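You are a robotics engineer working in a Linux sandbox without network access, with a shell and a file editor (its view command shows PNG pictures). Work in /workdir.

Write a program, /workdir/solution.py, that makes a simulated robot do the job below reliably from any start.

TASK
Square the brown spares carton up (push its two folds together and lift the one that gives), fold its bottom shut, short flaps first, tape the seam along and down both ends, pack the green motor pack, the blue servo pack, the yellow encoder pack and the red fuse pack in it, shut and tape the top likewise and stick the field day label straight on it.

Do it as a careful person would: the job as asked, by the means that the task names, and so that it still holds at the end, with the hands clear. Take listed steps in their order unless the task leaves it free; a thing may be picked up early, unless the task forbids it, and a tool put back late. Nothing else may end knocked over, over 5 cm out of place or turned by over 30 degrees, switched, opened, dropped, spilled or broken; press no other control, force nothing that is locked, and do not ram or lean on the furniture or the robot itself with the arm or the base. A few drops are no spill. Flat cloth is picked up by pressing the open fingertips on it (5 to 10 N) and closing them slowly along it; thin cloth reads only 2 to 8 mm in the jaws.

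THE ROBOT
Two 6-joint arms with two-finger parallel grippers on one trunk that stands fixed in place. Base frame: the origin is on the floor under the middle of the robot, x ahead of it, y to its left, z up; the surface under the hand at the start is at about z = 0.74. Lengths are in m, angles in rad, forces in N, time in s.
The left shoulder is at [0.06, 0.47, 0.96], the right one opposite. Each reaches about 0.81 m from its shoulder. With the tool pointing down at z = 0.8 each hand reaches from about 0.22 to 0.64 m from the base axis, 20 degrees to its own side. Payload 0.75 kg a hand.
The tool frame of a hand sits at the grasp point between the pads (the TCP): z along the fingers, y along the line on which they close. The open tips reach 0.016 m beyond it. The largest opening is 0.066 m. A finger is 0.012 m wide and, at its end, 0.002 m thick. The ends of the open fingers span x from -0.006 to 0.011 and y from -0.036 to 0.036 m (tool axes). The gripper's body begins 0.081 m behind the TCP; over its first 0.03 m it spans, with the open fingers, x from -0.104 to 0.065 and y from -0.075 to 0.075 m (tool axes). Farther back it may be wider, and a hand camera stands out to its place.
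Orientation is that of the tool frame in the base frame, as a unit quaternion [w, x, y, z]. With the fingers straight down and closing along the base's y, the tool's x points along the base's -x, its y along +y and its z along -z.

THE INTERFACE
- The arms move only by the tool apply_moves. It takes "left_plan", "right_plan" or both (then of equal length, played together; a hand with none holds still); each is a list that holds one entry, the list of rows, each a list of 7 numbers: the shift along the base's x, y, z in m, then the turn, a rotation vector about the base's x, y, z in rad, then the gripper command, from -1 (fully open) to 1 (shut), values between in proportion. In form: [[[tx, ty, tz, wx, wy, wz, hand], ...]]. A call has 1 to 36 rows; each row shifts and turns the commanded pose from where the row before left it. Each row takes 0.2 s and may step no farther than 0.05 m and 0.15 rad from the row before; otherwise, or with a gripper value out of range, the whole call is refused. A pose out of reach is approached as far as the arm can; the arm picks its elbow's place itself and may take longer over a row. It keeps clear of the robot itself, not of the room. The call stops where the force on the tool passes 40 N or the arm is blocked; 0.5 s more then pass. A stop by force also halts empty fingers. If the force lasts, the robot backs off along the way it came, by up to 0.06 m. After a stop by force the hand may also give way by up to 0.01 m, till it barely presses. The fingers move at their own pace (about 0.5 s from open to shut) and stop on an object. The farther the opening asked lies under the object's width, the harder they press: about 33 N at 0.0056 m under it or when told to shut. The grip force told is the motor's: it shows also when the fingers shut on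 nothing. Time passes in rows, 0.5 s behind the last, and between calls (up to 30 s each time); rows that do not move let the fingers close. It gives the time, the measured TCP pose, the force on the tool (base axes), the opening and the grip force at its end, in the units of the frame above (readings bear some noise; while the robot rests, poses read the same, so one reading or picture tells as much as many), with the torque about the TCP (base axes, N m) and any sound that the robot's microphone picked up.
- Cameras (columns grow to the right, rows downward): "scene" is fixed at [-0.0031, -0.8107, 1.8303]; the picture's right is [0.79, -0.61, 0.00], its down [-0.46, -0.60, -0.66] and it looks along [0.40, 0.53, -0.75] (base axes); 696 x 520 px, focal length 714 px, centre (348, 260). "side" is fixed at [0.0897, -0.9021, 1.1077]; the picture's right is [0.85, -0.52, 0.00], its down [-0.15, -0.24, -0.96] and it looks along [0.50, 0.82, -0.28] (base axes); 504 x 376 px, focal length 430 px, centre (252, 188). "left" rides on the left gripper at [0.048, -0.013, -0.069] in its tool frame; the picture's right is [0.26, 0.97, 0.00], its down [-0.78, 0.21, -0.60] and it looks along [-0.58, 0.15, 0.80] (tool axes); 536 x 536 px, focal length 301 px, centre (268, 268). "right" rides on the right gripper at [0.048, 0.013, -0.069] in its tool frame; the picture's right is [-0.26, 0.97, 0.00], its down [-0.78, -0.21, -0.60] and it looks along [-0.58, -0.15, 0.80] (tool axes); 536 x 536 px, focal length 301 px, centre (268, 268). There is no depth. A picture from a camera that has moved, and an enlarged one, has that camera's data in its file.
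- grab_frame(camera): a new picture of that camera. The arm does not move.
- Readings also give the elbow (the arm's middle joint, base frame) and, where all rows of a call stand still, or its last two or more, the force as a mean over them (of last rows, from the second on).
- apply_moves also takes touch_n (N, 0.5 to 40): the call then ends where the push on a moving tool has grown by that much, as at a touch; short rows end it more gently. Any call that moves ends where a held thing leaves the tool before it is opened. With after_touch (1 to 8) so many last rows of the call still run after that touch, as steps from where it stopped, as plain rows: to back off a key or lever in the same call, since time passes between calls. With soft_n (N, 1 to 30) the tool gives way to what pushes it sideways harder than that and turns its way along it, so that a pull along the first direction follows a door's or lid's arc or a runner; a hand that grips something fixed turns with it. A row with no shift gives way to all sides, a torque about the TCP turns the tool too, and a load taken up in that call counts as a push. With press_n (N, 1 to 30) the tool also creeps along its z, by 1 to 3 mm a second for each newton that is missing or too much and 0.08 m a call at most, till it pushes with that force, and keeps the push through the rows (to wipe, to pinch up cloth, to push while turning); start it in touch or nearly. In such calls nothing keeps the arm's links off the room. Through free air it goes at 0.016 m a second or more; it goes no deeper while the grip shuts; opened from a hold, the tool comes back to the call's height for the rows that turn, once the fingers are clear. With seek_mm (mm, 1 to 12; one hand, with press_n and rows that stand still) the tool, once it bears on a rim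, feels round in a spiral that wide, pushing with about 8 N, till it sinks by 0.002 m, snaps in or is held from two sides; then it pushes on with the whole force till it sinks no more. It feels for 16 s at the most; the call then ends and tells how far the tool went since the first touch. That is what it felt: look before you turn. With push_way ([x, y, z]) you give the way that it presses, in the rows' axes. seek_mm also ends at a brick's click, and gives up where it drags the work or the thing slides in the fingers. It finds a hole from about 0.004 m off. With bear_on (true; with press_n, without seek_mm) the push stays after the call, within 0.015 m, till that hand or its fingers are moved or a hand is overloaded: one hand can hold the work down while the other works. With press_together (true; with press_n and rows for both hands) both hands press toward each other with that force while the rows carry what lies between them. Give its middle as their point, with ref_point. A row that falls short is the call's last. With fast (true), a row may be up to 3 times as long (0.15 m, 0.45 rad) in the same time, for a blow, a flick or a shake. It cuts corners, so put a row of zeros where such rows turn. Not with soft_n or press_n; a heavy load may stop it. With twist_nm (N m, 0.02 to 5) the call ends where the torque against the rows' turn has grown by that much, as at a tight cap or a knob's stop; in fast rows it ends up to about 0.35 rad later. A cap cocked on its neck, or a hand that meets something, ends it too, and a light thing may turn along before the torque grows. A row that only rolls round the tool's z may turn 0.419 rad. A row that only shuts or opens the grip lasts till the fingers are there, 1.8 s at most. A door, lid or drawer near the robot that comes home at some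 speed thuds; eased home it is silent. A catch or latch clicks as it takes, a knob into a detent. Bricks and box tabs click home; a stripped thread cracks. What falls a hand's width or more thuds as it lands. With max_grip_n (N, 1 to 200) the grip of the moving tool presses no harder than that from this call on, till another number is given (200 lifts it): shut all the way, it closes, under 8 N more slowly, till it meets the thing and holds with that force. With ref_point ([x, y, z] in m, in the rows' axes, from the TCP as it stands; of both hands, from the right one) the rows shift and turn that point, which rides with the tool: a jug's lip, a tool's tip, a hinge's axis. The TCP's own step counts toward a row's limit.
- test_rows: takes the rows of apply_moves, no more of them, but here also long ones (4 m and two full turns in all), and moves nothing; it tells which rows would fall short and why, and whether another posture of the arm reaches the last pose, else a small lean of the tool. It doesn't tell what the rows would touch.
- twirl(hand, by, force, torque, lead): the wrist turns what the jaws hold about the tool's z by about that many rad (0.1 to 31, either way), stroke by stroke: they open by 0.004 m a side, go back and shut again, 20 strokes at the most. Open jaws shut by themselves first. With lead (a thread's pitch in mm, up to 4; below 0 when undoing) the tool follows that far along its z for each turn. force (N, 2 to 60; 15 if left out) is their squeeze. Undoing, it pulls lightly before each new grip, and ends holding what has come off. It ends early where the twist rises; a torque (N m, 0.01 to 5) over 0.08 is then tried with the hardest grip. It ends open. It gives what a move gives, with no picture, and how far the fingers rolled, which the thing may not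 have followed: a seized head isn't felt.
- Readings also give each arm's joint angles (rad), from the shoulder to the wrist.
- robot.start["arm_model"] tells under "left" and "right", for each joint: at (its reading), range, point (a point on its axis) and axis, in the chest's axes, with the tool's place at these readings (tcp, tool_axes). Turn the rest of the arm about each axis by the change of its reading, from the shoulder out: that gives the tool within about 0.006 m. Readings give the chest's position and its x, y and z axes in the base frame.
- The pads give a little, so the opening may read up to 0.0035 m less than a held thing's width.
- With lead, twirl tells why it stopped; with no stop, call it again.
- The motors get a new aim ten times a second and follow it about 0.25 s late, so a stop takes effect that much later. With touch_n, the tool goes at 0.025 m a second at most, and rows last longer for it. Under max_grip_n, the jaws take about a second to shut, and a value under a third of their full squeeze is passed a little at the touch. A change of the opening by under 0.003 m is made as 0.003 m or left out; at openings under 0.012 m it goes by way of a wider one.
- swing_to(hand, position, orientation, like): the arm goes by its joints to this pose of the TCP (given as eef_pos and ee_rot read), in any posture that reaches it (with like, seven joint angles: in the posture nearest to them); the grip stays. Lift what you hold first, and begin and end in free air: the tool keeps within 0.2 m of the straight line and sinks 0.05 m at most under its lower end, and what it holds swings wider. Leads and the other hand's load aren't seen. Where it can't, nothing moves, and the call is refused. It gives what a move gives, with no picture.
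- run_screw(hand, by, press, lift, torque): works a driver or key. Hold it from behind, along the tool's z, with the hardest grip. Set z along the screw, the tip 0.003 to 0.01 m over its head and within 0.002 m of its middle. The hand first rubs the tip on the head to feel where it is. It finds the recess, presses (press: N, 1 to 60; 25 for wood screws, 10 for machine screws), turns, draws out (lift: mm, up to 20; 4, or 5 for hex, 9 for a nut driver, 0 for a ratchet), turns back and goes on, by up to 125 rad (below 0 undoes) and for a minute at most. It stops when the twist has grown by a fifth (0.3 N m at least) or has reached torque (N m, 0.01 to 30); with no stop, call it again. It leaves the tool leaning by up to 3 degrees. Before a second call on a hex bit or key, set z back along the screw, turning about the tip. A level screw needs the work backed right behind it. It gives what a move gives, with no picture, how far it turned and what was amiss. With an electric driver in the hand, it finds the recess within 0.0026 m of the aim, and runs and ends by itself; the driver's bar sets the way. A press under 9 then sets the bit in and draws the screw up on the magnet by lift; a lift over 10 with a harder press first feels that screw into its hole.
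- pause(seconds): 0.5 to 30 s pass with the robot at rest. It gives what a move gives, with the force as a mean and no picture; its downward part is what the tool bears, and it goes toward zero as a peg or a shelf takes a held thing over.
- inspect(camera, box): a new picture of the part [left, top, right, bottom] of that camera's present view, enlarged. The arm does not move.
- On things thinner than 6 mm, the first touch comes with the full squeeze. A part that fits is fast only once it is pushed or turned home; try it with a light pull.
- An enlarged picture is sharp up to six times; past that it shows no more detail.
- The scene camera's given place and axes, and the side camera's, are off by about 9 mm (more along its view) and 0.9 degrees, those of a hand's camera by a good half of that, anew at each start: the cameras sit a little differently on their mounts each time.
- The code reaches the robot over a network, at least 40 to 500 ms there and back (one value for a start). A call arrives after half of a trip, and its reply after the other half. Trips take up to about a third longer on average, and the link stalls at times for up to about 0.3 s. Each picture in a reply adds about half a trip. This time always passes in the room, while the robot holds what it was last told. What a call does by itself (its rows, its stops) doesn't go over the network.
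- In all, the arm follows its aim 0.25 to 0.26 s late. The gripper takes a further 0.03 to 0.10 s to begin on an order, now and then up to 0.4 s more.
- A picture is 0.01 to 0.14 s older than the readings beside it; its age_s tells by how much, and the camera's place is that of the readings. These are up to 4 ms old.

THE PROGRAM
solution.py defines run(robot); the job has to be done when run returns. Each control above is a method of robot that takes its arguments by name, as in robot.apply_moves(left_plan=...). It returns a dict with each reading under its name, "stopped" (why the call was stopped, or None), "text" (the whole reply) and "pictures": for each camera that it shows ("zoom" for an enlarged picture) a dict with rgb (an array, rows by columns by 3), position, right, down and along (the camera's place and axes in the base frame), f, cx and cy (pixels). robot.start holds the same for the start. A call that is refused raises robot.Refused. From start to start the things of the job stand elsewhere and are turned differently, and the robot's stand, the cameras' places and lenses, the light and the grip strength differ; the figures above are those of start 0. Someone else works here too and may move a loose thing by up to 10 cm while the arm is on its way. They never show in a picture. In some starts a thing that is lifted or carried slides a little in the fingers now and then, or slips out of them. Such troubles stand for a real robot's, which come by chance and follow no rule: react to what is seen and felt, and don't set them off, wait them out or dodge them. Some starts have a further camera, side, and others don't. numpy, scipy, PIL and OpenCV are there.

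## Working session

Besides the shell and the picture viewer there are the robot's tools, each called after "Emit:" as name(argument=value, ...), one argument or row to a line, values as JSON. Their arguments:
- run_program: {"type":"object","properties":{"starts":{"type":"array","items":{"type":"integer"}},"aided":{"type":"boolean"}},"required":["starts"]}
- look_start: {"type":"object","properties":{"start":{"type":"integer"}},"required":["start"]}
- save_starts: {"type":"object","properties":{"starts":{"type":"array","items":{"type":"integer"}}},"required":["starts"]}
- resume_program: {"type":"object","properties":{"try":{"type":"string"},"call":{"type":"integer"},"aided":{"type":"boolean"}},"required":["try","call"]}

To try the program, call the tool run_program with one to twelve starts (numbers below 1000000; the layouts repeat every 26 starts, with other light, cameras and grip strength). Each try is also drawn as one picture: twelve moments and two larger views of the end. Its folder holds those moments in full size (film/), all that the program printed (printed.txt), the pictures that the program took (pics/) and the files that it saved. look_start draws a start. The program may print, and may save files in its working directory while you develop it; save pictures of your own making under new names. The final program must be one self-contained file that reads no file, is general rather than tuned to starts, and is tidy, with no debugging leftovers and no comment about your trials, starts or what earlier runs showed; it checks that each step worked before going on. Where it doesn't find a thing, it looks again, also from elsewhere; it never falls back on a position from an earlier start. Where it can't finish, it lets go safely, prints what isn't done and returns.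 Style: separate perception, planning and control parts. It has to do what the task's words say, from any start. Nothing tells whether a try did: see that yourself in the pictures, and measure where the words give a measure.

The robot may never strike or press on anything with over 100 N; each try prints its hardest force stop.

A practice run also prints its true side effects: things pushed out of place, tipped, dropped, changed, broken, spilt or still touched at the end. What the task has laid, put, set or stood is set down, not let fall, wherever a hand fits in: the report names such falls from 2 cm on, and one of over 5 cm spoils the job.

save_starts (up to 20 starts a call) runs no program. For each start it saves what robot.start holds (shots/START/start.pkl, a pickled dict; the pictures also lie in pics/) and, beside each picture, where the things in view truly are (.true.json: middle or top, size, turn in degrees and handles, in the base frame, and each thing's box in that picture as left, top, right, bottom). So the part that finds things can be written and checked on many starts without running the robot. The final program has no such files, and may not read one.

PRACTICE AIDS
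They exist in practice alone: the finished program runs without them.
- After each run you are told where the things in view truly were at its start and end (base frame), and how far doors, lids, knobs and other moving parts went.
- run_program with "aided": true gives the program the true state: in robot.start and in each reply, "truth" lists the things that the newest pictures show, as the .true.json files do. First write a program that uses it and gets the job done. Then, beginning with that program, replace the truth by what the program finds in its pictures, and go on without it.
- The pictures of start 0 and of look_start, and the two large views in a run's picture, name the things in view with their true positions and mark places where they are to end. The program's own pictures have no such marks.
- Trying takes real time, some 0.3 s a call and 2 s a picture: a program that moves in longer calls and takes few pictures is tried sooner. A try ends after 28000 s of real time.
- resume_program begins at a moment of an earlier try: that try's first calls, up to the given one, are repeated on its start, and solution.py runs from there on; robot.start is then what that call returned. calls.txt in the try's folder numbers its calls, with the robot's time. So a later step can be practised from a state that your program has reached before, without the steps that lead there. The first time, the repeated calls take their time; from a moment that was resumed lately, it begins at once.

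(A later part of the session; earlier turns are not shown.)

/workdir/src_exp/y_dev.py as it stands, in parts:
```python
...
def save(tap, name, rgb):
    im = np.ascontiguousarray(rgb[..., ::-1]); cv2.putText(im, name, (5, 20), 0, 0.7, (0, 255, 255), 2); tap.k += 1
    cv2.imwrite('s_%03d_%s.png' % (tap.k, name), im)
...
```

Emit:
run_program(
  starts=[85,86,87,88,89,90],
)

```text
start 85: the program ran to its end; ended at 1363 s after 867 calls; force stops 0; side effects: none; picture: runs/115_start85/film.png
truly, at the start (base frame, m): brown spares carton middle [0.471, -0.182, 0.742], turned -105.0 degrees; green motor pack middle [0.359, -0.016, 0.76], turned -7.0 degrees; brown spares carton inside top [0.428, -0.17, 0.818], turned -105.0 degrees; blue servo pack middle [0.505, 0.034, 0.757], turned -89.0 degrees; yellow encoder pack middle [0.52, 0.161, 0.759], turned 88.0 degrees; red fuse pack middle [0.367, 0.078, 0.752], turned -173.0 degrees; field day label middle [0.611, 0.081, 0.815], turned -119.0 degrees; brown spares carton back wall middle [0.432, -0.327, 0.751], turned to 178.0 degrees (shut 90.0, open 0.0); brown spares carton back bottom flap middle [0.346, -0.303, 0.751], turned to 0.0 degrees (shut 90.0, open 0.0); brown spares carton right wall middle [0.422, -0.361, 0.744], turned to 2.0 degrees (shut 90.0, open 0.0); brown spares carton back top flap middle [0.517, -0.35, 0.751], turned to 0.0 degrees (shut 90.0, open 0.0); brown spares carton right bottom flap middle [0.341, -0.338, 0.744], turned to -0.0 degrees (shut 90.0, open 0.0); brown spares carton left wall middle [0.48, -0.148, 0.748], turned to 2.0 degrees (shut 90.0, open 0.0); brown spares carton front bottom flap middle [0.385, -0.159, 0.742], turned to 0.0 degrees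 (shut 90.0, open 0.0); brown spares carton left bottom flap middle [0.398, -0.126, 0.748], turned to 0.0 degrees (shut 90.0, open 0.0); brown spares carton right top flap middle [0.505, -0.383, 0.744], turned to -0.0 degrees (shut 90.0, open 0.0)
truly, at the end (base frame, m): brown spares carton middle [0.462, -0.094, 0.792], turned -55.0 degrees; green motor pack middle [0.426, -0.122, 0.767], turned -54.0 degrees; brown spares carton inside top [0.399, -0.137, 0.748], turned -55.0 degrees; blue servo pack middle [0.371, -0.161, 0.76], turned -55.0 degrees; yellow encoder pack middle [0.376, -0.162, 0.796], turned 36.0 degrees; red fuse pack middle [0.433, -0.119, 0.799], turned -145.0 degrees; field day label middle [0.379, -0.155, 0.846], turned -142.0 degrees; brown spares carton back top flap middle [0.37, -0.164, 0.843], turned to 90.4 degrees (shut 90.0, open 0.0); brown spares carton right top flap middle [0.441, -0.201, 0.837], turned to 93.8 degrees (shut 90.0, open 0.0); brown spares carton back wall middle [0.339, -0.186, 0.792], turned to 92.5 degrees (shut 90.0, open 0.0); brown spares carton right wall middle [0.464, -0.232, 0.792], turned to 87.5 degrees (shut 90.0, open 0.0); brown spares carton front top flap middle [0.43, -0.115, 0.843], turned to 90.3 degrees (shut 90.0, open 0.0); brown spares carton left top flap middle [0.36, -0.078, 0.837], turned to 93.6 degrees (shut 90.0, open 0.0); brown spares carton right bottom flap middle [0.441, -0.201, 0.745], turned to 89.7 degrees (shut 90.0, open 0.0); brown spares carton back bottom flap middle [0.37, -0.164, 0.742], turned to 90.0 degrees (shut 90.0, open 0.0); parcel tape roll middle [0.58, 0.28, 0.764], turned 90.0 degrees
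truly, parts that move: brown spares carton back wall turns from 90 (shut) to 0 (open) degrees: 178 at the start, 45 to 178 on the way, 92.5 at the end; brown spares carton back bottom flap turns from 90 (shut) to 0 (open) degrees: 0 at the start, -31.8 to 90.5 on the way, 90 at the end; brown spares carton right wall turns from 90 (shut) to 0 (open) degrees: 2 at the start, 2 to 135 on the way, 87.5 at the end; brown spares carton back top flap turns from 90 (shut) to 0 (open) degrees: 0 at the start, -86.2 to 90.4 on the way, 90.4 at the end; brown spares carton right bottom flap turns from 90 (shut) to 0 (open) degrees: -0 at the start, -0 to 154.6 on the way, 89.7 at the end; brown spares carton left wall turns from 90 (shut) to 0 (open) degrees: 2 at the start, 2 to 135 on the way, 87.5 at the end; brown spares carton front bottom flap turns from 90 (shut) to 0 (open) degrees: 0 at the start, -25.5 to 90.5 on the way, 90 at the end; brown spares carton left bottom flap turns from 90 (shut) to 0 (open) degrees: 0 at the start, 0 to 155.1 on the way, 89.7 at the end
Trouble in squaring the carton up: the fingers slide off the raised fold.
Trouble in squaring the carton up: the fingers slide off the raised fold.
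The job is done.

start 86: the program ran to its end; ended at 1632 s after 974 calls; force stops 0; side effects: none; picture: runs/115_start86/film.png
truly, at the start (base frame, m): brown spares carton middle [0.383, -0.287, 0.742], turned -7.0 degrees; green motor pack middle [0.329, 0.038, 0.76], turned -167.0 degrees; brown spares carton inside top [0.377, -0.331, 0.818], turned -7.0 degrees; blue servo pack middle [0.58, -0.101, 0.757], turned 53.0 degrees; yellow encoder pack middle [0.421, -0.121, 0.759], turned 109.0 degrees; red fuse pack middle [0.402, 0.117, 0.752], turned 161.0 degrees; field day label middle [0.501, 0.013, 0.815], turned -90.0 degrees; label feeder middle [0.537, 0.013, 0.777], turned -90.0 degrees; brown spares carton back bottom flap middle [0.52, -0.394, 0.751], turned to 0.0 degrees (shut 90.0, open 0.0); brown spares carton left top flap middle [0.359, -0.198, 0.748], turned to 0.0 degrees (shut 90.0, open 0.0); brown spares carton front bottom flap middle [0.371, -0.375, 0.742], turned to 0.0 degrees (shut 90.0, open 0.0); brown spares carton left bottom flap middle [0.337, -0.367, 0.748], turned to 0.0 degrees (shut 90.0, open 0.0); brown spares carton front top flap middle [0.394, -0.199, 0.742], turned to 0.0 degrees (shut 90.0, open 0.0); brown spares carton back wall middle [0.532, -0.306, 0.751], turned to 178.0 degrees (shut 90.0, open 0.0); brown spares carton right bottom flap middle [0.555, -0.395, 0.744], turned to -0.0 degrees (shut 90.0, open 0.0); brown spares carton left wall middle [0.348, -0.282, 0.748], turned to 2.0 degrees (shut 90.0, open 0.0)
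truly, at the end (base frame, m): brown spares carton middle [0.458, -0.13, 0.792], turned -57.0 degrees; green motor pack middle [0.421, -0.153, 0.767], turned 123.0 degrees; brown spares carton inside top [0.393, -0.171, 0.748], turned -57.0 degrees; blue servo pack middle [0.362, -0.19, 0.76], turned -59.0 degrees; yellow encoder pack middle [0.368, -0.184, 0.796], turned 32.0 degrees; red fuse pack middle [0.422, -0.151, 0.799], turned 33.0 degrees; field day label middle [0.367, -0.184, 0.845], turned -151.0 degrees; brown spares carton right top flap middle [0.433, -0.23, 0.837], turned to 93.6 degrees (shut 90.0, open 0.0); brown spares carton back top flap middle [0.358, -0.187, 0.843], turned to 90.4 degrees (shut 90.0, open 0.0); brown spares carton back wall middle [0.326, -0.208, 0.792], turned to 87.8 degrees (shut 90.0, open 0.0); brown spares carton right wall middle [0.452, -0.263, 0.792], turned to 92.2 degrees (shut 90.0, open 0.0); brown spares carton front top flap middle [0.426, -0.15, 0.843], turned to 90.4 degrees (shut 90.0, open 0.0); brown spares carton left top flap middle [0.351, -0.107, 0.837], turned to 93.4 degrees (shut 90.0, open 0.0); brown spares carton right bottom flap middle [0.433, -0.23, 0.745], turned to 89.7 degrees (shut 90.0, open 0.0); brown spares carton back bottom flap middle [0.358, -0.187, 0.742], turned to 90.0 degrees (shut 90.0, open 0.0); parcel tape roll middle [0.53, 0.23, 0.764], turned 90.0 degrees
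truly, parts that move: brown spares carton back bottom flap turns from 90 (shut) to 0 (open) degrees: 0 at the start, -35.2 to 90.4 on the way, 90 at the end; brown spares carton left top flap turns from 90 (shut) to 0 (open) degrees: 0 at the start, -0.1 to 154.5 on the way, 93.4 at the end; brown spares carton front bottom flap turns from 90 (shut) to 0 (open) degrees: 0 at the start, -25.2 to 90.4 on the way, 90 at the end; brown spares carton left bottom flap turns from 90 (shut) to 0 (open) degrees: 0 at the start, 0 to 153.2 on the way, 89.7 at the end; brown spares carton front top flap turns from 90 (shut) to 0 (open) degrees: 0 at the start, -93.1 to 90.4 on the way, 90.4 at the end; brown spares carton back wall turns from 90 (shut) to 0 (open) degrees: 178 at the start, 45 to 178 on the way, 87.8 at the end; brown spares carton right bottom flap turns from 90 (shut) to 0 (open) degrees: -0 at the start, -0.2 to 155.8 on the way, 89.7 at the end; brown spares carton left wall turns from 90 (shut) to 0 (open) degrees: 2 at the start, 2 to 135 on the way, 92.2 at the end
Trouble in making room: the jaws missed the yellow pack.
Trouble in squaring the carton up: stopped in row 10 (right hand): the arm was blocked; the commanded pose is now the measured one.
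Trouble in squaring the carton up: a move of the right arm is out of reach.
Trouble in squaring the carton up: a move of the right arm is out of reach.
Trouble in squaring the carton up: a move of the right arm is out of reach.
The job is done.

start 87: the program ran to its end; ended at 1612 s after 877 calls; force stops 0; side effects: none; picture: runs/115_start87/film.png
truly, at the start (base frame, m): green motor pack middle [0.338, 0.01, 0.76], turned -12.0 degrees; brown spares carton inside top [0.425, -0.275, 0.818], turned -90.0 degrees; blue servo pack middle [0.452, -0.125, 0.757], turned -175.0 degrees; yellow encoder pack middle [0.337, -0.09, 0.759], turned 120.0 degrees; red fuse pack middle [0.369, 0.132, 0.752], turned -57.0 degrees; field day label middle [0.575, -0.03, 0.815], turned -90.0 degrees; brown spares carton left bottom flap middle [0.385, -0.24, 0.748], turned to 0.0 degrees (shut 90.0, open 0.0); brown spares carton front bottom flap middle [0.381, -0.275, 0.742], turned to 0.0 degrees (shut 90.0, open 0.0); brown spares carton back bottom flap middle [0.381, -0.425, 0.751], turned to 0.0 degrees (shut 90.0, open 0.0); brown spares carton left wall middle [0.47, -0.24, 0.748], turned to 2.0 degrees (shut 90.0, open 0.0); brown spares carton back wall middle [0.47, -0.425, 0.751], turned to 178.0 degrees (shut 90.0, open 0.0); brown spares carton right bottom flap middle [0.385, -0.46, 0.744], turned to -0.0 degrees (shut 90.0, open 0.0); brown spares carton right wall middle [0.47, -0.46, 0.744], turned to 2.0 degrees (shut 90.0, open 0.0); brown spares carton left top flap middle [0.555, -0.24, 0.748], turned to 0.0 degrees (shut 90.0, open 0.0); label feeder middle [0.611, -0.03, 0.777], turned -90.0 degrees; brown spares carton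 front top flap middle [0.559, -0.275, 0.742], turned to 0.0 degrees (shut 90.0, open 0.0)
truly, at the end (base frame, m): brown spares carton middle [0.46, 0.174, 0.792], turned -93.0 degrees; green motor pack middle [0.42, 0.172, 0.767], turned -90.0 degrees; brown spares carton inside top [0.384, 0.177, 0.748], turned -93.0 degrees; blue servo pack middle [0.349, 0.174, 0.76], turned 90.0 degrees; yellow encoder pack middle [0.35, 0.175, 0.796], turned -1.0 degrees; red fuse pack middle [0.419, 0.171, 0.799], turned 179.0 degrees; field day label middle [0.357, 0.176, 0.845], turned -3.0 degrees; brown spares carton left top flap middle [0.388, 0.248, 0.837], turned to 93.6 degrees (shut 90.0, open 0.0); brown spares carton left wall middle [0.388, 0.286, 0.792], turned to 87.5 degrees (shut 90.0, open 0.0); brown spares carton back top flap middle [0.345, 0.173, 0.843], turned to 90.4 degrees (shut 90.0, open 0.0); brown spares carton front top flap middle [0.422, 0.175, 0.843], turned to 90.3 degrees (shut 90.0, open 0.0); brown spares carton back wall middle [0.306, 0.174, 0.792], turned to 92.5 degrees (shut 90.0, open 0.0); brown spares carton left bottom flap middle [0.388, 0.247, 0.745], turned to 89.7 degrees (shut 90.0, open 0.0); brown spares carton right top flap middle [0.379, 0.1, 0.837], turned to 93.7 degrees (shut 90.0, open 0.0); brown spares carton back bottom flap middle [0.345, 0.173, 0.742], turned to 90.0 degrees (shut 90.0, open 0.0); brown spares carton front bottom flap middle [0.422, 0.175, 0.742], turned to 90.0 degrees (shut 90.0, open 0.0)
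truly, parts that move: brown spares carton left bottom flap turns from 90 (shut) to 0 (open) degrees: 0 at the start, 0 to 154.8 on the way, 89.7 at the end; brown spares carton front bottom flap turns from 90 (shut) to 0 (open) degrees: 0 at the start, -26.1 to 90.4 on the way, 90 at the end; brown spares carton back bottom flap turns from 90 (shut) to 0 (open) degrees: 0 at the start, -31.8 to 90.4 on the way, 90 at the end; brown spares carton left wall turns from 90 (shut) to 0 (open) degrees: 2 at the start, 2 to 135 on the way, 87.5 at the end; brown spares carton back wall turns from 90 (shut) to 0 (open) degrees: 178 at the start, 45 to 178 on the way, 92.5 at the end; brown spares carton right bottom flap turns from 90 (shut) to 0 (open) degrees: -0 at the start, -0 to 154.7 on the way, 89.7 at the end; brown spares carton right wall turns from 90 (shut) to 0 (open) degrees: 2 at the start, 2 to 135 on the way, 87.5 at the end; brown spares carton left top flap turns from 90 (shut) to 0 (open) degrees: 0 at the start, 0 to 154.7 on the way, 93.6 at the end
Trouble in making room: stopped in row 5 (left hand): the held thing left the tool; the commanded pose is now the measured one.
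Trouble in making room: stopped in row 5 (left hand): the held thing left the tool; the commanded pose is now the measured one.
Trouble in making room: stopped in row 5 (left hand): the held thing left the tool; the commanded pose is now the measured one.
Trouble in making room: the jaws missed the blue pack.
Trouble in packing the red pack: stopped in row 5 (left hand): the held thing left the tool; the commanded pose is now the measured one.
The job is done.

start 88: the program ran to its end; ended at 1438 s after 934 calls; force stops 0; side effects: none; picture: runs/115_start88/film.png
truly, at the start (base frame, m): brown spares carton middle [0.421, -0.178, 0.742], turned -99.0 degrees; green motor pack middle [0.389, 0.022, 0.76], turned -56.0 degrees; brown spares carton inside top [0.377, -0.17, 0.818], turned -99.0 degrees; blue servo pack middle [0.506, 0.005, 0.757], turned -121.0 degrees; yellow encoder pack middle [0.504, 0.111, 0.759], turned -21.0 degrees; red fuse pack middle [0.411, 0.262, 0.752], turned 96.0 degrees; field day label middle [0.592, 0.051, 0.815], turned -87.0 degrees; brown spares carton back wall middle [0.397, -0.326, 0.751], turned to 178.0 degrees (shut 90.0, open 0.0); brown spares carton back bottom flap middle [0.309, -0.311, 0.751], turned to 0.0 degrees (shut 90.0, open 0.0); brown spares carton right wall middle [0.391, -0.36, 0.744], turned to 2.0 degrees (shut 90.0, open 0.0); brown spares carton right bottom flap middle [0.307, -0.346, 0.744], turned to -0.0 degrees (shut 90.0, open 0.0); brown spares carton back top flap middle [0.484, -0.34, 0.751], turned to 0.0 degrees (shut 90.0, open 0.0); brown spares carton front bottom flap middle [0.334, -0.163, 0.742], turned to 0.0 degrees (shut 90.0, open 0.0); brown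 spares carton left wall middle [0.427, -0.143, 0.748], turned to 2.0 degrees (shut 90.0, open 0.0); brown spares carton left bottom flap middle [0.343, -0.129, 0.748], turned to 0.0 degrees (shut 90.0, open 0.0); brown spares carton right top flap middle [0.475, -0.374, 0.744], turned to -0.0 degrees (shut 90.0, open 0.0)
truly, at the end (base frame, m): brown spares carton middle [0.466, -0.092, 0.792], turned -57.0 degrees; green motor pack middle [0.428, -0.115, 0.767], turned -55.0 degrees; brown spares carton inside top [0.401, -0.134, 0.748], turned -57.0 degrees; blue servo pack middle [0.375, -0.157, 0.76], turned 124.0 degrees; yellow encoder pack middle [0.377, -0.155, 0.796], turned -145.0 degrees; red fuse pack middle [0.434, -0.115, 0.799], turned 34.0 degrees; field day label middle [0.384, -0.15, 0.845], turned -152.0 degrees; brown spares carton back top flap middle [0.372, -0.16, 0.843], turned to 90.5 degrees (shut 90.0, open 0.0); brown spares carton right top flap middle [0.442, -0.199, 0.836], turned to 94.2 degrees (shut 90.0, open 0.0); brown spares carton back wall middle [0.341, -0.181, 0.792], turned to 92.5 degrees (shut 90.0, open 0.0); brown spares carton right wall middle [0.464, -0.23, 0.792], turned to 87.5 degrees (shut 90.0, open 0.0); brown spares carton front top flap middle [0.434, -0.113, 0.843], turned to 90.3 degrees (shut 90.0, open 0.0); brown spares carton left top flap middle [0.364, -0.074, 0.836], turned to 94.0 degrees (shut 90.0, open 0.0); brown spares carton right bottom flap middle [0.442, -0.199, 0.745], turned to 89.7 degrees (shut 90.0, open 0.0); brown spares carton back bottom flap middle [0.372, -0.16, 0.742], turned to 90.0 degrees (shut 90.0, open 0.0); parcel tape roll middle [0.58, 0.28, 0.764], turned 90.0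 degrees
truly, parts that move: brown spares carton back wall turns from 90 (shut) to 0 (open) degrees: 178 at the start, 45 to 178 on the way, 92.5 at the end; brown spares carton back bottom flap turns from 90 (shut) to 0 (open) degrees: 0 at the start, -32.6 to 90.6 on the way, 90 at the end; brown spares carton right wall turns from 90 (shut) to 0 (open) degrees: 2 at the start, 2 to 135 on the way, 87.5 at the end; brown spares carton right bottom flap turns from 90 (shut) to 0 (open) degrees: -0 at the start, -0 to 155.4 on the way, 89.7 at the end; brown spares carton back top flap turns from 90 (shut) to 0 (open) degrees: 0 at the start, -90.4 to 90.5 on the way, 90.5 at the end; brown spares carton front bottom flap turns from 90 (shut) to 0 (open) degrees: 0 at the start, -27.5 to 90.5 on the way, 90 at the end; brown spares carton left wall turns from 90 (shut) to 0 (open) degrees: 2 at the start, 2 to 135 on the way, 87.5 at the end; brown spares carton left bottom flap turns from 90 (shut) to 0 (open) degrees: 0 at the start, 0 to 154.6 on the way, 89.7 at the end
Trouble in squaring the carton up: the fold doesn't give.
Trouble in sticking the label on: a move fell short.
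The job is done.

start 89: the program ran to its end; ended at 1142 s after 728 calls; force stops 0; side effects: none; picture: runs/115_start89/film.png
truly, at the start (base frame, m): brown spares carton middle [0.374, -0.148, 0.742], turned -86.0 degrees; green motor pack middle [0.437, 0.055, 0.76], turned -91.0 degrees; brown spares carton inside top [0.33, -0.151, 0.818], turned -86.0 degrees; blue servo pack middle [0.375, 0.181, 0.757], turned -74.0 degrees; yellow encoder pack middle [0.445, 0.279, 0.759], turned -98.0 degrees; red fuse pack middle [0.508, 0.139, 0.752], turned -73.0 degrees; field day label middle [0.58, 0.079, 0.815], turned -87.0 degrees; brown spares carton left bottom flap middle [0.287, -0.118, 0.748], turned to 0.0 degrees (shut 90.0, open 0.0); brown spares carton left wall middle [0.372, -0.113, 0.748], turned to 2.0 degrees (shut 90.0, open 0.0); brown spares carton front bottom flap middle [0.285, -0.153, 0.742], turned to 0.0 degrees (shut 90.0, open 0.0); brown spares carton left top flap middle [0.456, -0.107, 0.748], turned to 0.0 degrees (shut 90.0, open 0.0); brown spares carton front top flap middle [0.463, -0.142, 0.742], turned to 0.0 degrees (shut 90.0, open 0.0); brown spares carton back bottom flap middle [0.295, -0.303, 0.751], turned to 0.0 degrees (shut 90.0, open 0.0); brown spares carton back wall middle [0.384, -0.297, 0.751], turned to 178.0 degrees (shut 90.0, open 0.0); brown spares carton right bottom flap middle [0.301, -0.338, 0.744], turned to -0.0 degrees (shut 90.0, open 0.0); brown spares carton right wall middle [0.386, -0.332, 0.744], turned to 2.0 degrees (shut 90.0, open 0.0)
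truly, at the end (base frame, m): brown spares carton middle [0.467, -0.09, 0.792], turned -53.0 degrees; green motor pack middle [0.433, -0.116, 0.767], turned -53.0 degrees; brown spares carton inside top [0.406, -0.137, 0.748], turned -53.0 degrees; blue servo pack middle [0.376, -0.152, 0.76], turned 127.0 degrees; yellow encoder pack middle [0.382, -0.152, 0.796], turned -143.0 degrees; red fuse pack middle [0.439, -0.111, 0.799], turned -143.0 degrees; field day label middle [0.38, -0.151, 0.845], turned -145.0 degrees; brown spares carton back top flap middle [0.372, -0.156, 0.843], turned to 90.5 degrees (shut 90.0, open 0.0); brown spares carton right top flap middle [0.45, -0.193, 0.837], turned to 93.6 degrees (shut 90.0, open 0.0); brown spares carton back wall middle [0.342, -0.179, 0.792], turned to 88.2 degrees (shut 90.0, open 0.0); brown spares carton right wall middle [0.472, -0.224, 0.792], turned to 91.8 degrees (shut 90.0, open 0.0); brown spares carton front top flap middle [0.437, -0.113, 0.843], turned to 90.4 degrees (shut 90.0, open 0.0); brown spares carton left top flap middle [0.359, -0.077, 0.836], turned to 94.0 degrees (shut 90.0, open 0.0); red tape gun middle [0.496, -0.487, 0.769], turned 16.0 degrees; brown spares carton right bottom flap middle [0.45, -0.193, 0.745], turned to 89.7 degrees (shut 90.0, open 0.0); brown spares carton back bottom flap middle [0.372, -0.156, 0.742], turned to 90.0 degrees (shut 90.0, open 0.0)
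truly, parts that move: brown spares carton left bottom flap turns from 90 (shut) to 0 (open) degrees: 0 at the start, 0 to 155.7 on the way, 89.7 at the end; brown spares carton left wall turns from 90 (shut) to 0 (open) degrees: 2 at the start, 2 to 135 on the way, 91.8 at the end; brown spares carton front bottom flap turns from 90 (shut) to 0 (open) degrees: 0 at the start, -24.9 to 90.4 on the way, 90 at the end; brown spares carton left top flap turns from 90 (shut) to 0 (open) degrees: 0 at the start, 0 to 155.2 on the way, 94 at the end; brown spares carton front top flap turns from 90 (shut) to 0 (open) degrees: 0 at the start, -91.3 to 90.4 on the way, 90.4 at the end; brown spares carton back bottom flap turns from 90 (shut) to 0 (open) degrees: 0 at the start, -31.5 to 90.5 on the way, 90 at the end; brown spares carton back wall turns from 90 (shut) to 0 (open) degrees: 178 at the start, 45 to 178 on the way, 88.2 at the end; brown spares carton right bottom flap turns from 90 (shut) to 0 (open) degrees: -0 at the start, -0 to 154.9 on the way, 89.7 at the end
The job is done.

start 90: the program ran to its end; ended at 1422 s after 915 calls; force stops 0; side effects: none; picture: runs/115_start90/film.png
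truly, at the start (base frame, m): brown spares carton middle [0.406, -0.107, 0.742], turned -96.0 degrees; green motor pack middle [0.362, 0.069, 0.76], turned -13.0 degrees; brown spares carton inside top [0.361, -0.102, 0.818], turned -96.0 degrees; blue servo pack middle [0.494, 0.073, 0.757], turned 157.0 degrees; yellow encoder pack middle [0.361, 0.151, 0.759], turned -4.0 degrees; red fuse pack middle [0.616, -0.061, 0.752], turned 177.0 degrees; field day label middle [0.583, 0.187, 0.815], turned -77.0 degrees; brown spares carton left bottom flap middle [0.325, -0.062, 0.748], turned to 0.0 degrees (shut 90.0, open 0.0); brown spares carton front bottom flap middle [0.317, -0.097, 0.742], turned to 0.0 degrees (shut 90.0, open 0.0); brown spares carton left wall middle [0.41, -0.072, 0.748], turned to 2.0 degrees (shut 90.0, open 0.0); brown spares carton back bottom flap middle [0.301, -0.246, 0.751], turned to 0.0 degrees (shut 90.0, open 0.0); brown spares carton back wall middle [0.389, -0.256, 0.751], turned to 178.0 degrees (shut 90.0, open 0.0); brown spares carton left top flap middle [0.494, -0.081, 0.748], turned to 0.0 degrees (shut 90.0, open 0.0); label feeder middle [0.619, 0.195, 0.777], turned -77.0 degrees; brown spares carton front top flap middle [0.494, -0.117, 0.742], turned to 0.0 degrees (shut 90.0, open 0.0); brown spares carton back top flap middle [0.477, -0.266, 0.751], turned to 0.0 degrees (shut 90.0, open 0.0)
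truly, at the end (base frame, m): brown spares carton middle [0.463, -0.089, 0.792], turned -55.0 degrees; green motor pack middle [0.429, -0.115, 0.767], turned 125.0 degrees; brown spares carton inside top [0.401, -0.134, 0.748], turned -55.0 degrees; blue servo pack middle [0.374, -0.154, 0.76], turned 125.0 degrees; yellow encoder pack middle [0.376, -0.155, 0.796], turned 36.0 degrees; red fuse pack middle [0.434, -0.112, 0.799], turned -144.0 degrees; field day label middle [0.379, -0.149, 0.845], turned -140.0 degrees; brown spares carton back top flap middle [0.373, -0.161, 0.843], turned to 90.4 degrees (shut 90.0, open 0.0); brown spares carton right top flap middle [0.444, -0.197, 0.836], turned to 94.1 degrees (shut 90.0, open 0.0); brown spares carton back wall middle [0.342, -0.183, 0.792], turned to 92.5 degrees (shut 90.0, open 0.0); brown spares carton right wall middle [0.467, -0.228, 0.792], turned to 87.5 degrees (shut 90.0, open 0.0); brown spares carton front top flap middle [0.432, -0.111, 0.843], turned to 90.4 degrees (shut 90.0, open 0.0); brown spares carton left top flap middle [0.361, -0.075, 0.837], turned to 93.5 degrees (shut 90.0, open 0.0); brown spares carton back bottom flap middle [0.373, -0.161, 0.742], turned to 90.0 degrees (shut 90.0, open 0.0); parcel tape roll middle [0.58, 0.38, 0.764], turned 90.0 degrees; brown spares carton left wall middle [0.338, -0.045, 0.792], turned to 87.5 degrees (shut 90.0, open 0.0)
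truly, parts that move: brown spares carton left bottom flap turns from 90 (shut) to 0 (open) degrees: 0 at the start, 0 to 155.2 on the way, 89.7 at the end; brown spares carton front bottom flap turns from 90 (shut) to 0 (open) degrees: 0 at the start, -26.8 to 90.5 on the way, 90.1 at the end; brown spares carton left wall turns from 90 (shut) to 0 (open) degrees: 2 at the start, 2 to 135 on the way, 87.5 at the end; brown spares carton back bottom flap turns from 90 (shut) to 0 (open) degrees: 0 at the start, -32.4 to 90.5 on the way, 90 at the end; brown spares carton back wall turns from 90 (shut) to 0 (open) degrees: 178 at the start, 45 to 178 on the way, 92.5 at the end; brown spares carton left top flap turns from 90 (shut) to 0 (open) degrees: 0 at the start, 0 to 154.6 on the way, 93.5 at the end; brown spares carton front top flap turns from 90 (shut) to 0 (open) degrees: 0 at the start, -92.9 to 90.4 on the way, 90.4 at the end; brown spares carton back top flap turns from 90 (shut) to 0 (open) degrees: 0 at the start, -88.1 to 90.4 on the way, 90.4 at the end
Trouble in taping its bottom: the tape doesn't run all along the seam and down both ends.
Trouble in taping its bottom: the tape doesn't run all along the seam and down both ends.
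The job is done.
```

```bash
cd /workdir && cmp solution.py final_115.py && timeout 20 python3 - <<'E'
from PIL import Image, ImageDraw
import glob
M=Image.new('RGB',(330*5,330*4))
for k,s in enumerate(range(81,91)):
    d=glob.glob(f'runs/11[35]_start{s}')[0]
    for j,c in enumerate(('left','right')):
        fs=sorted(glob.glob(f'{d}/pics/*_{c}.png'),key=lambda f:int(f.split('/')[-1].split('_')[0]))
        im=Image.open(fs[-1]).convert('RGB').resize((330,330)); ImageDraw.Draw(im).text((4,4),f'{s} '+fs[-1].split('/')[-1],fill='yellow')
        M.paste(im,(330*(k%5),330*(2*(k//5)+j)))
M.save('v/a.png')
E
```

```text
(no output)
```

View /workdir/v/a.png

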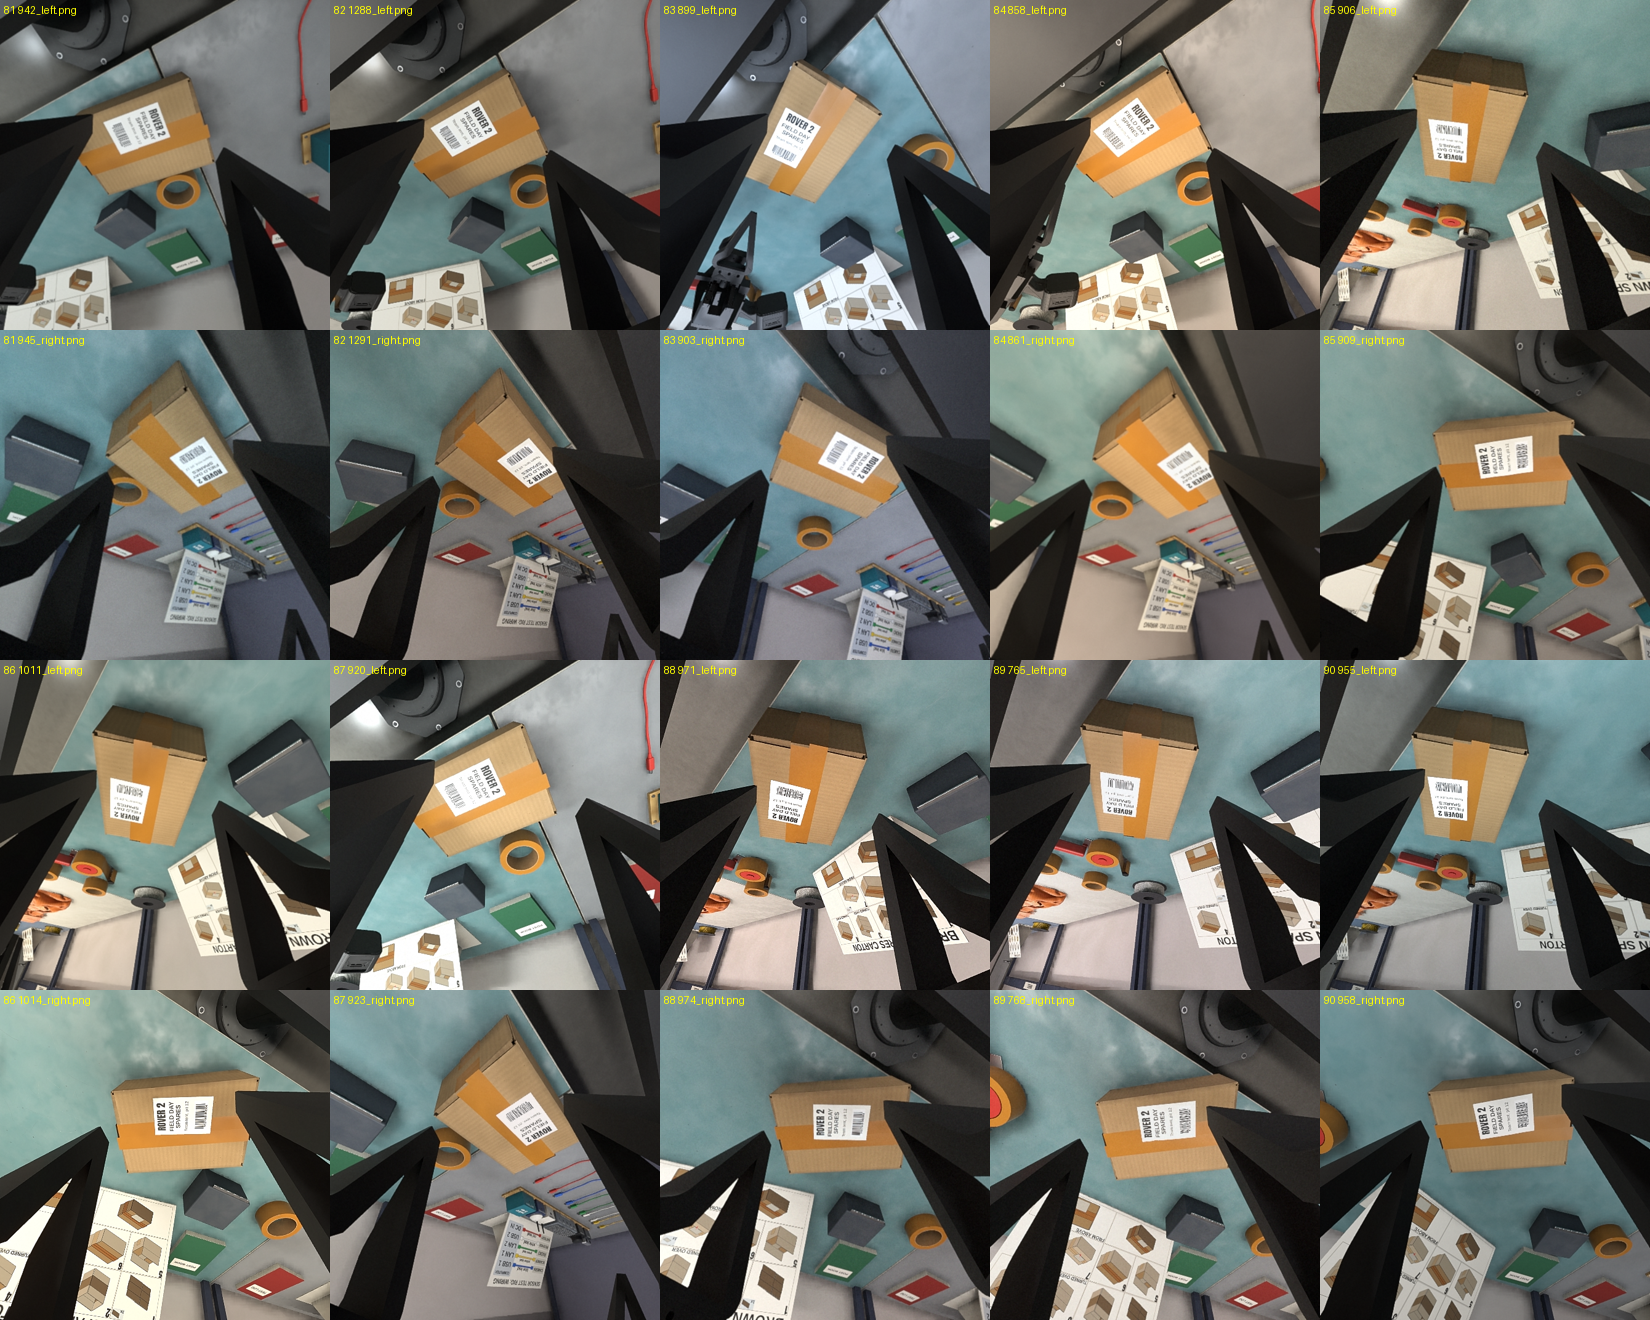

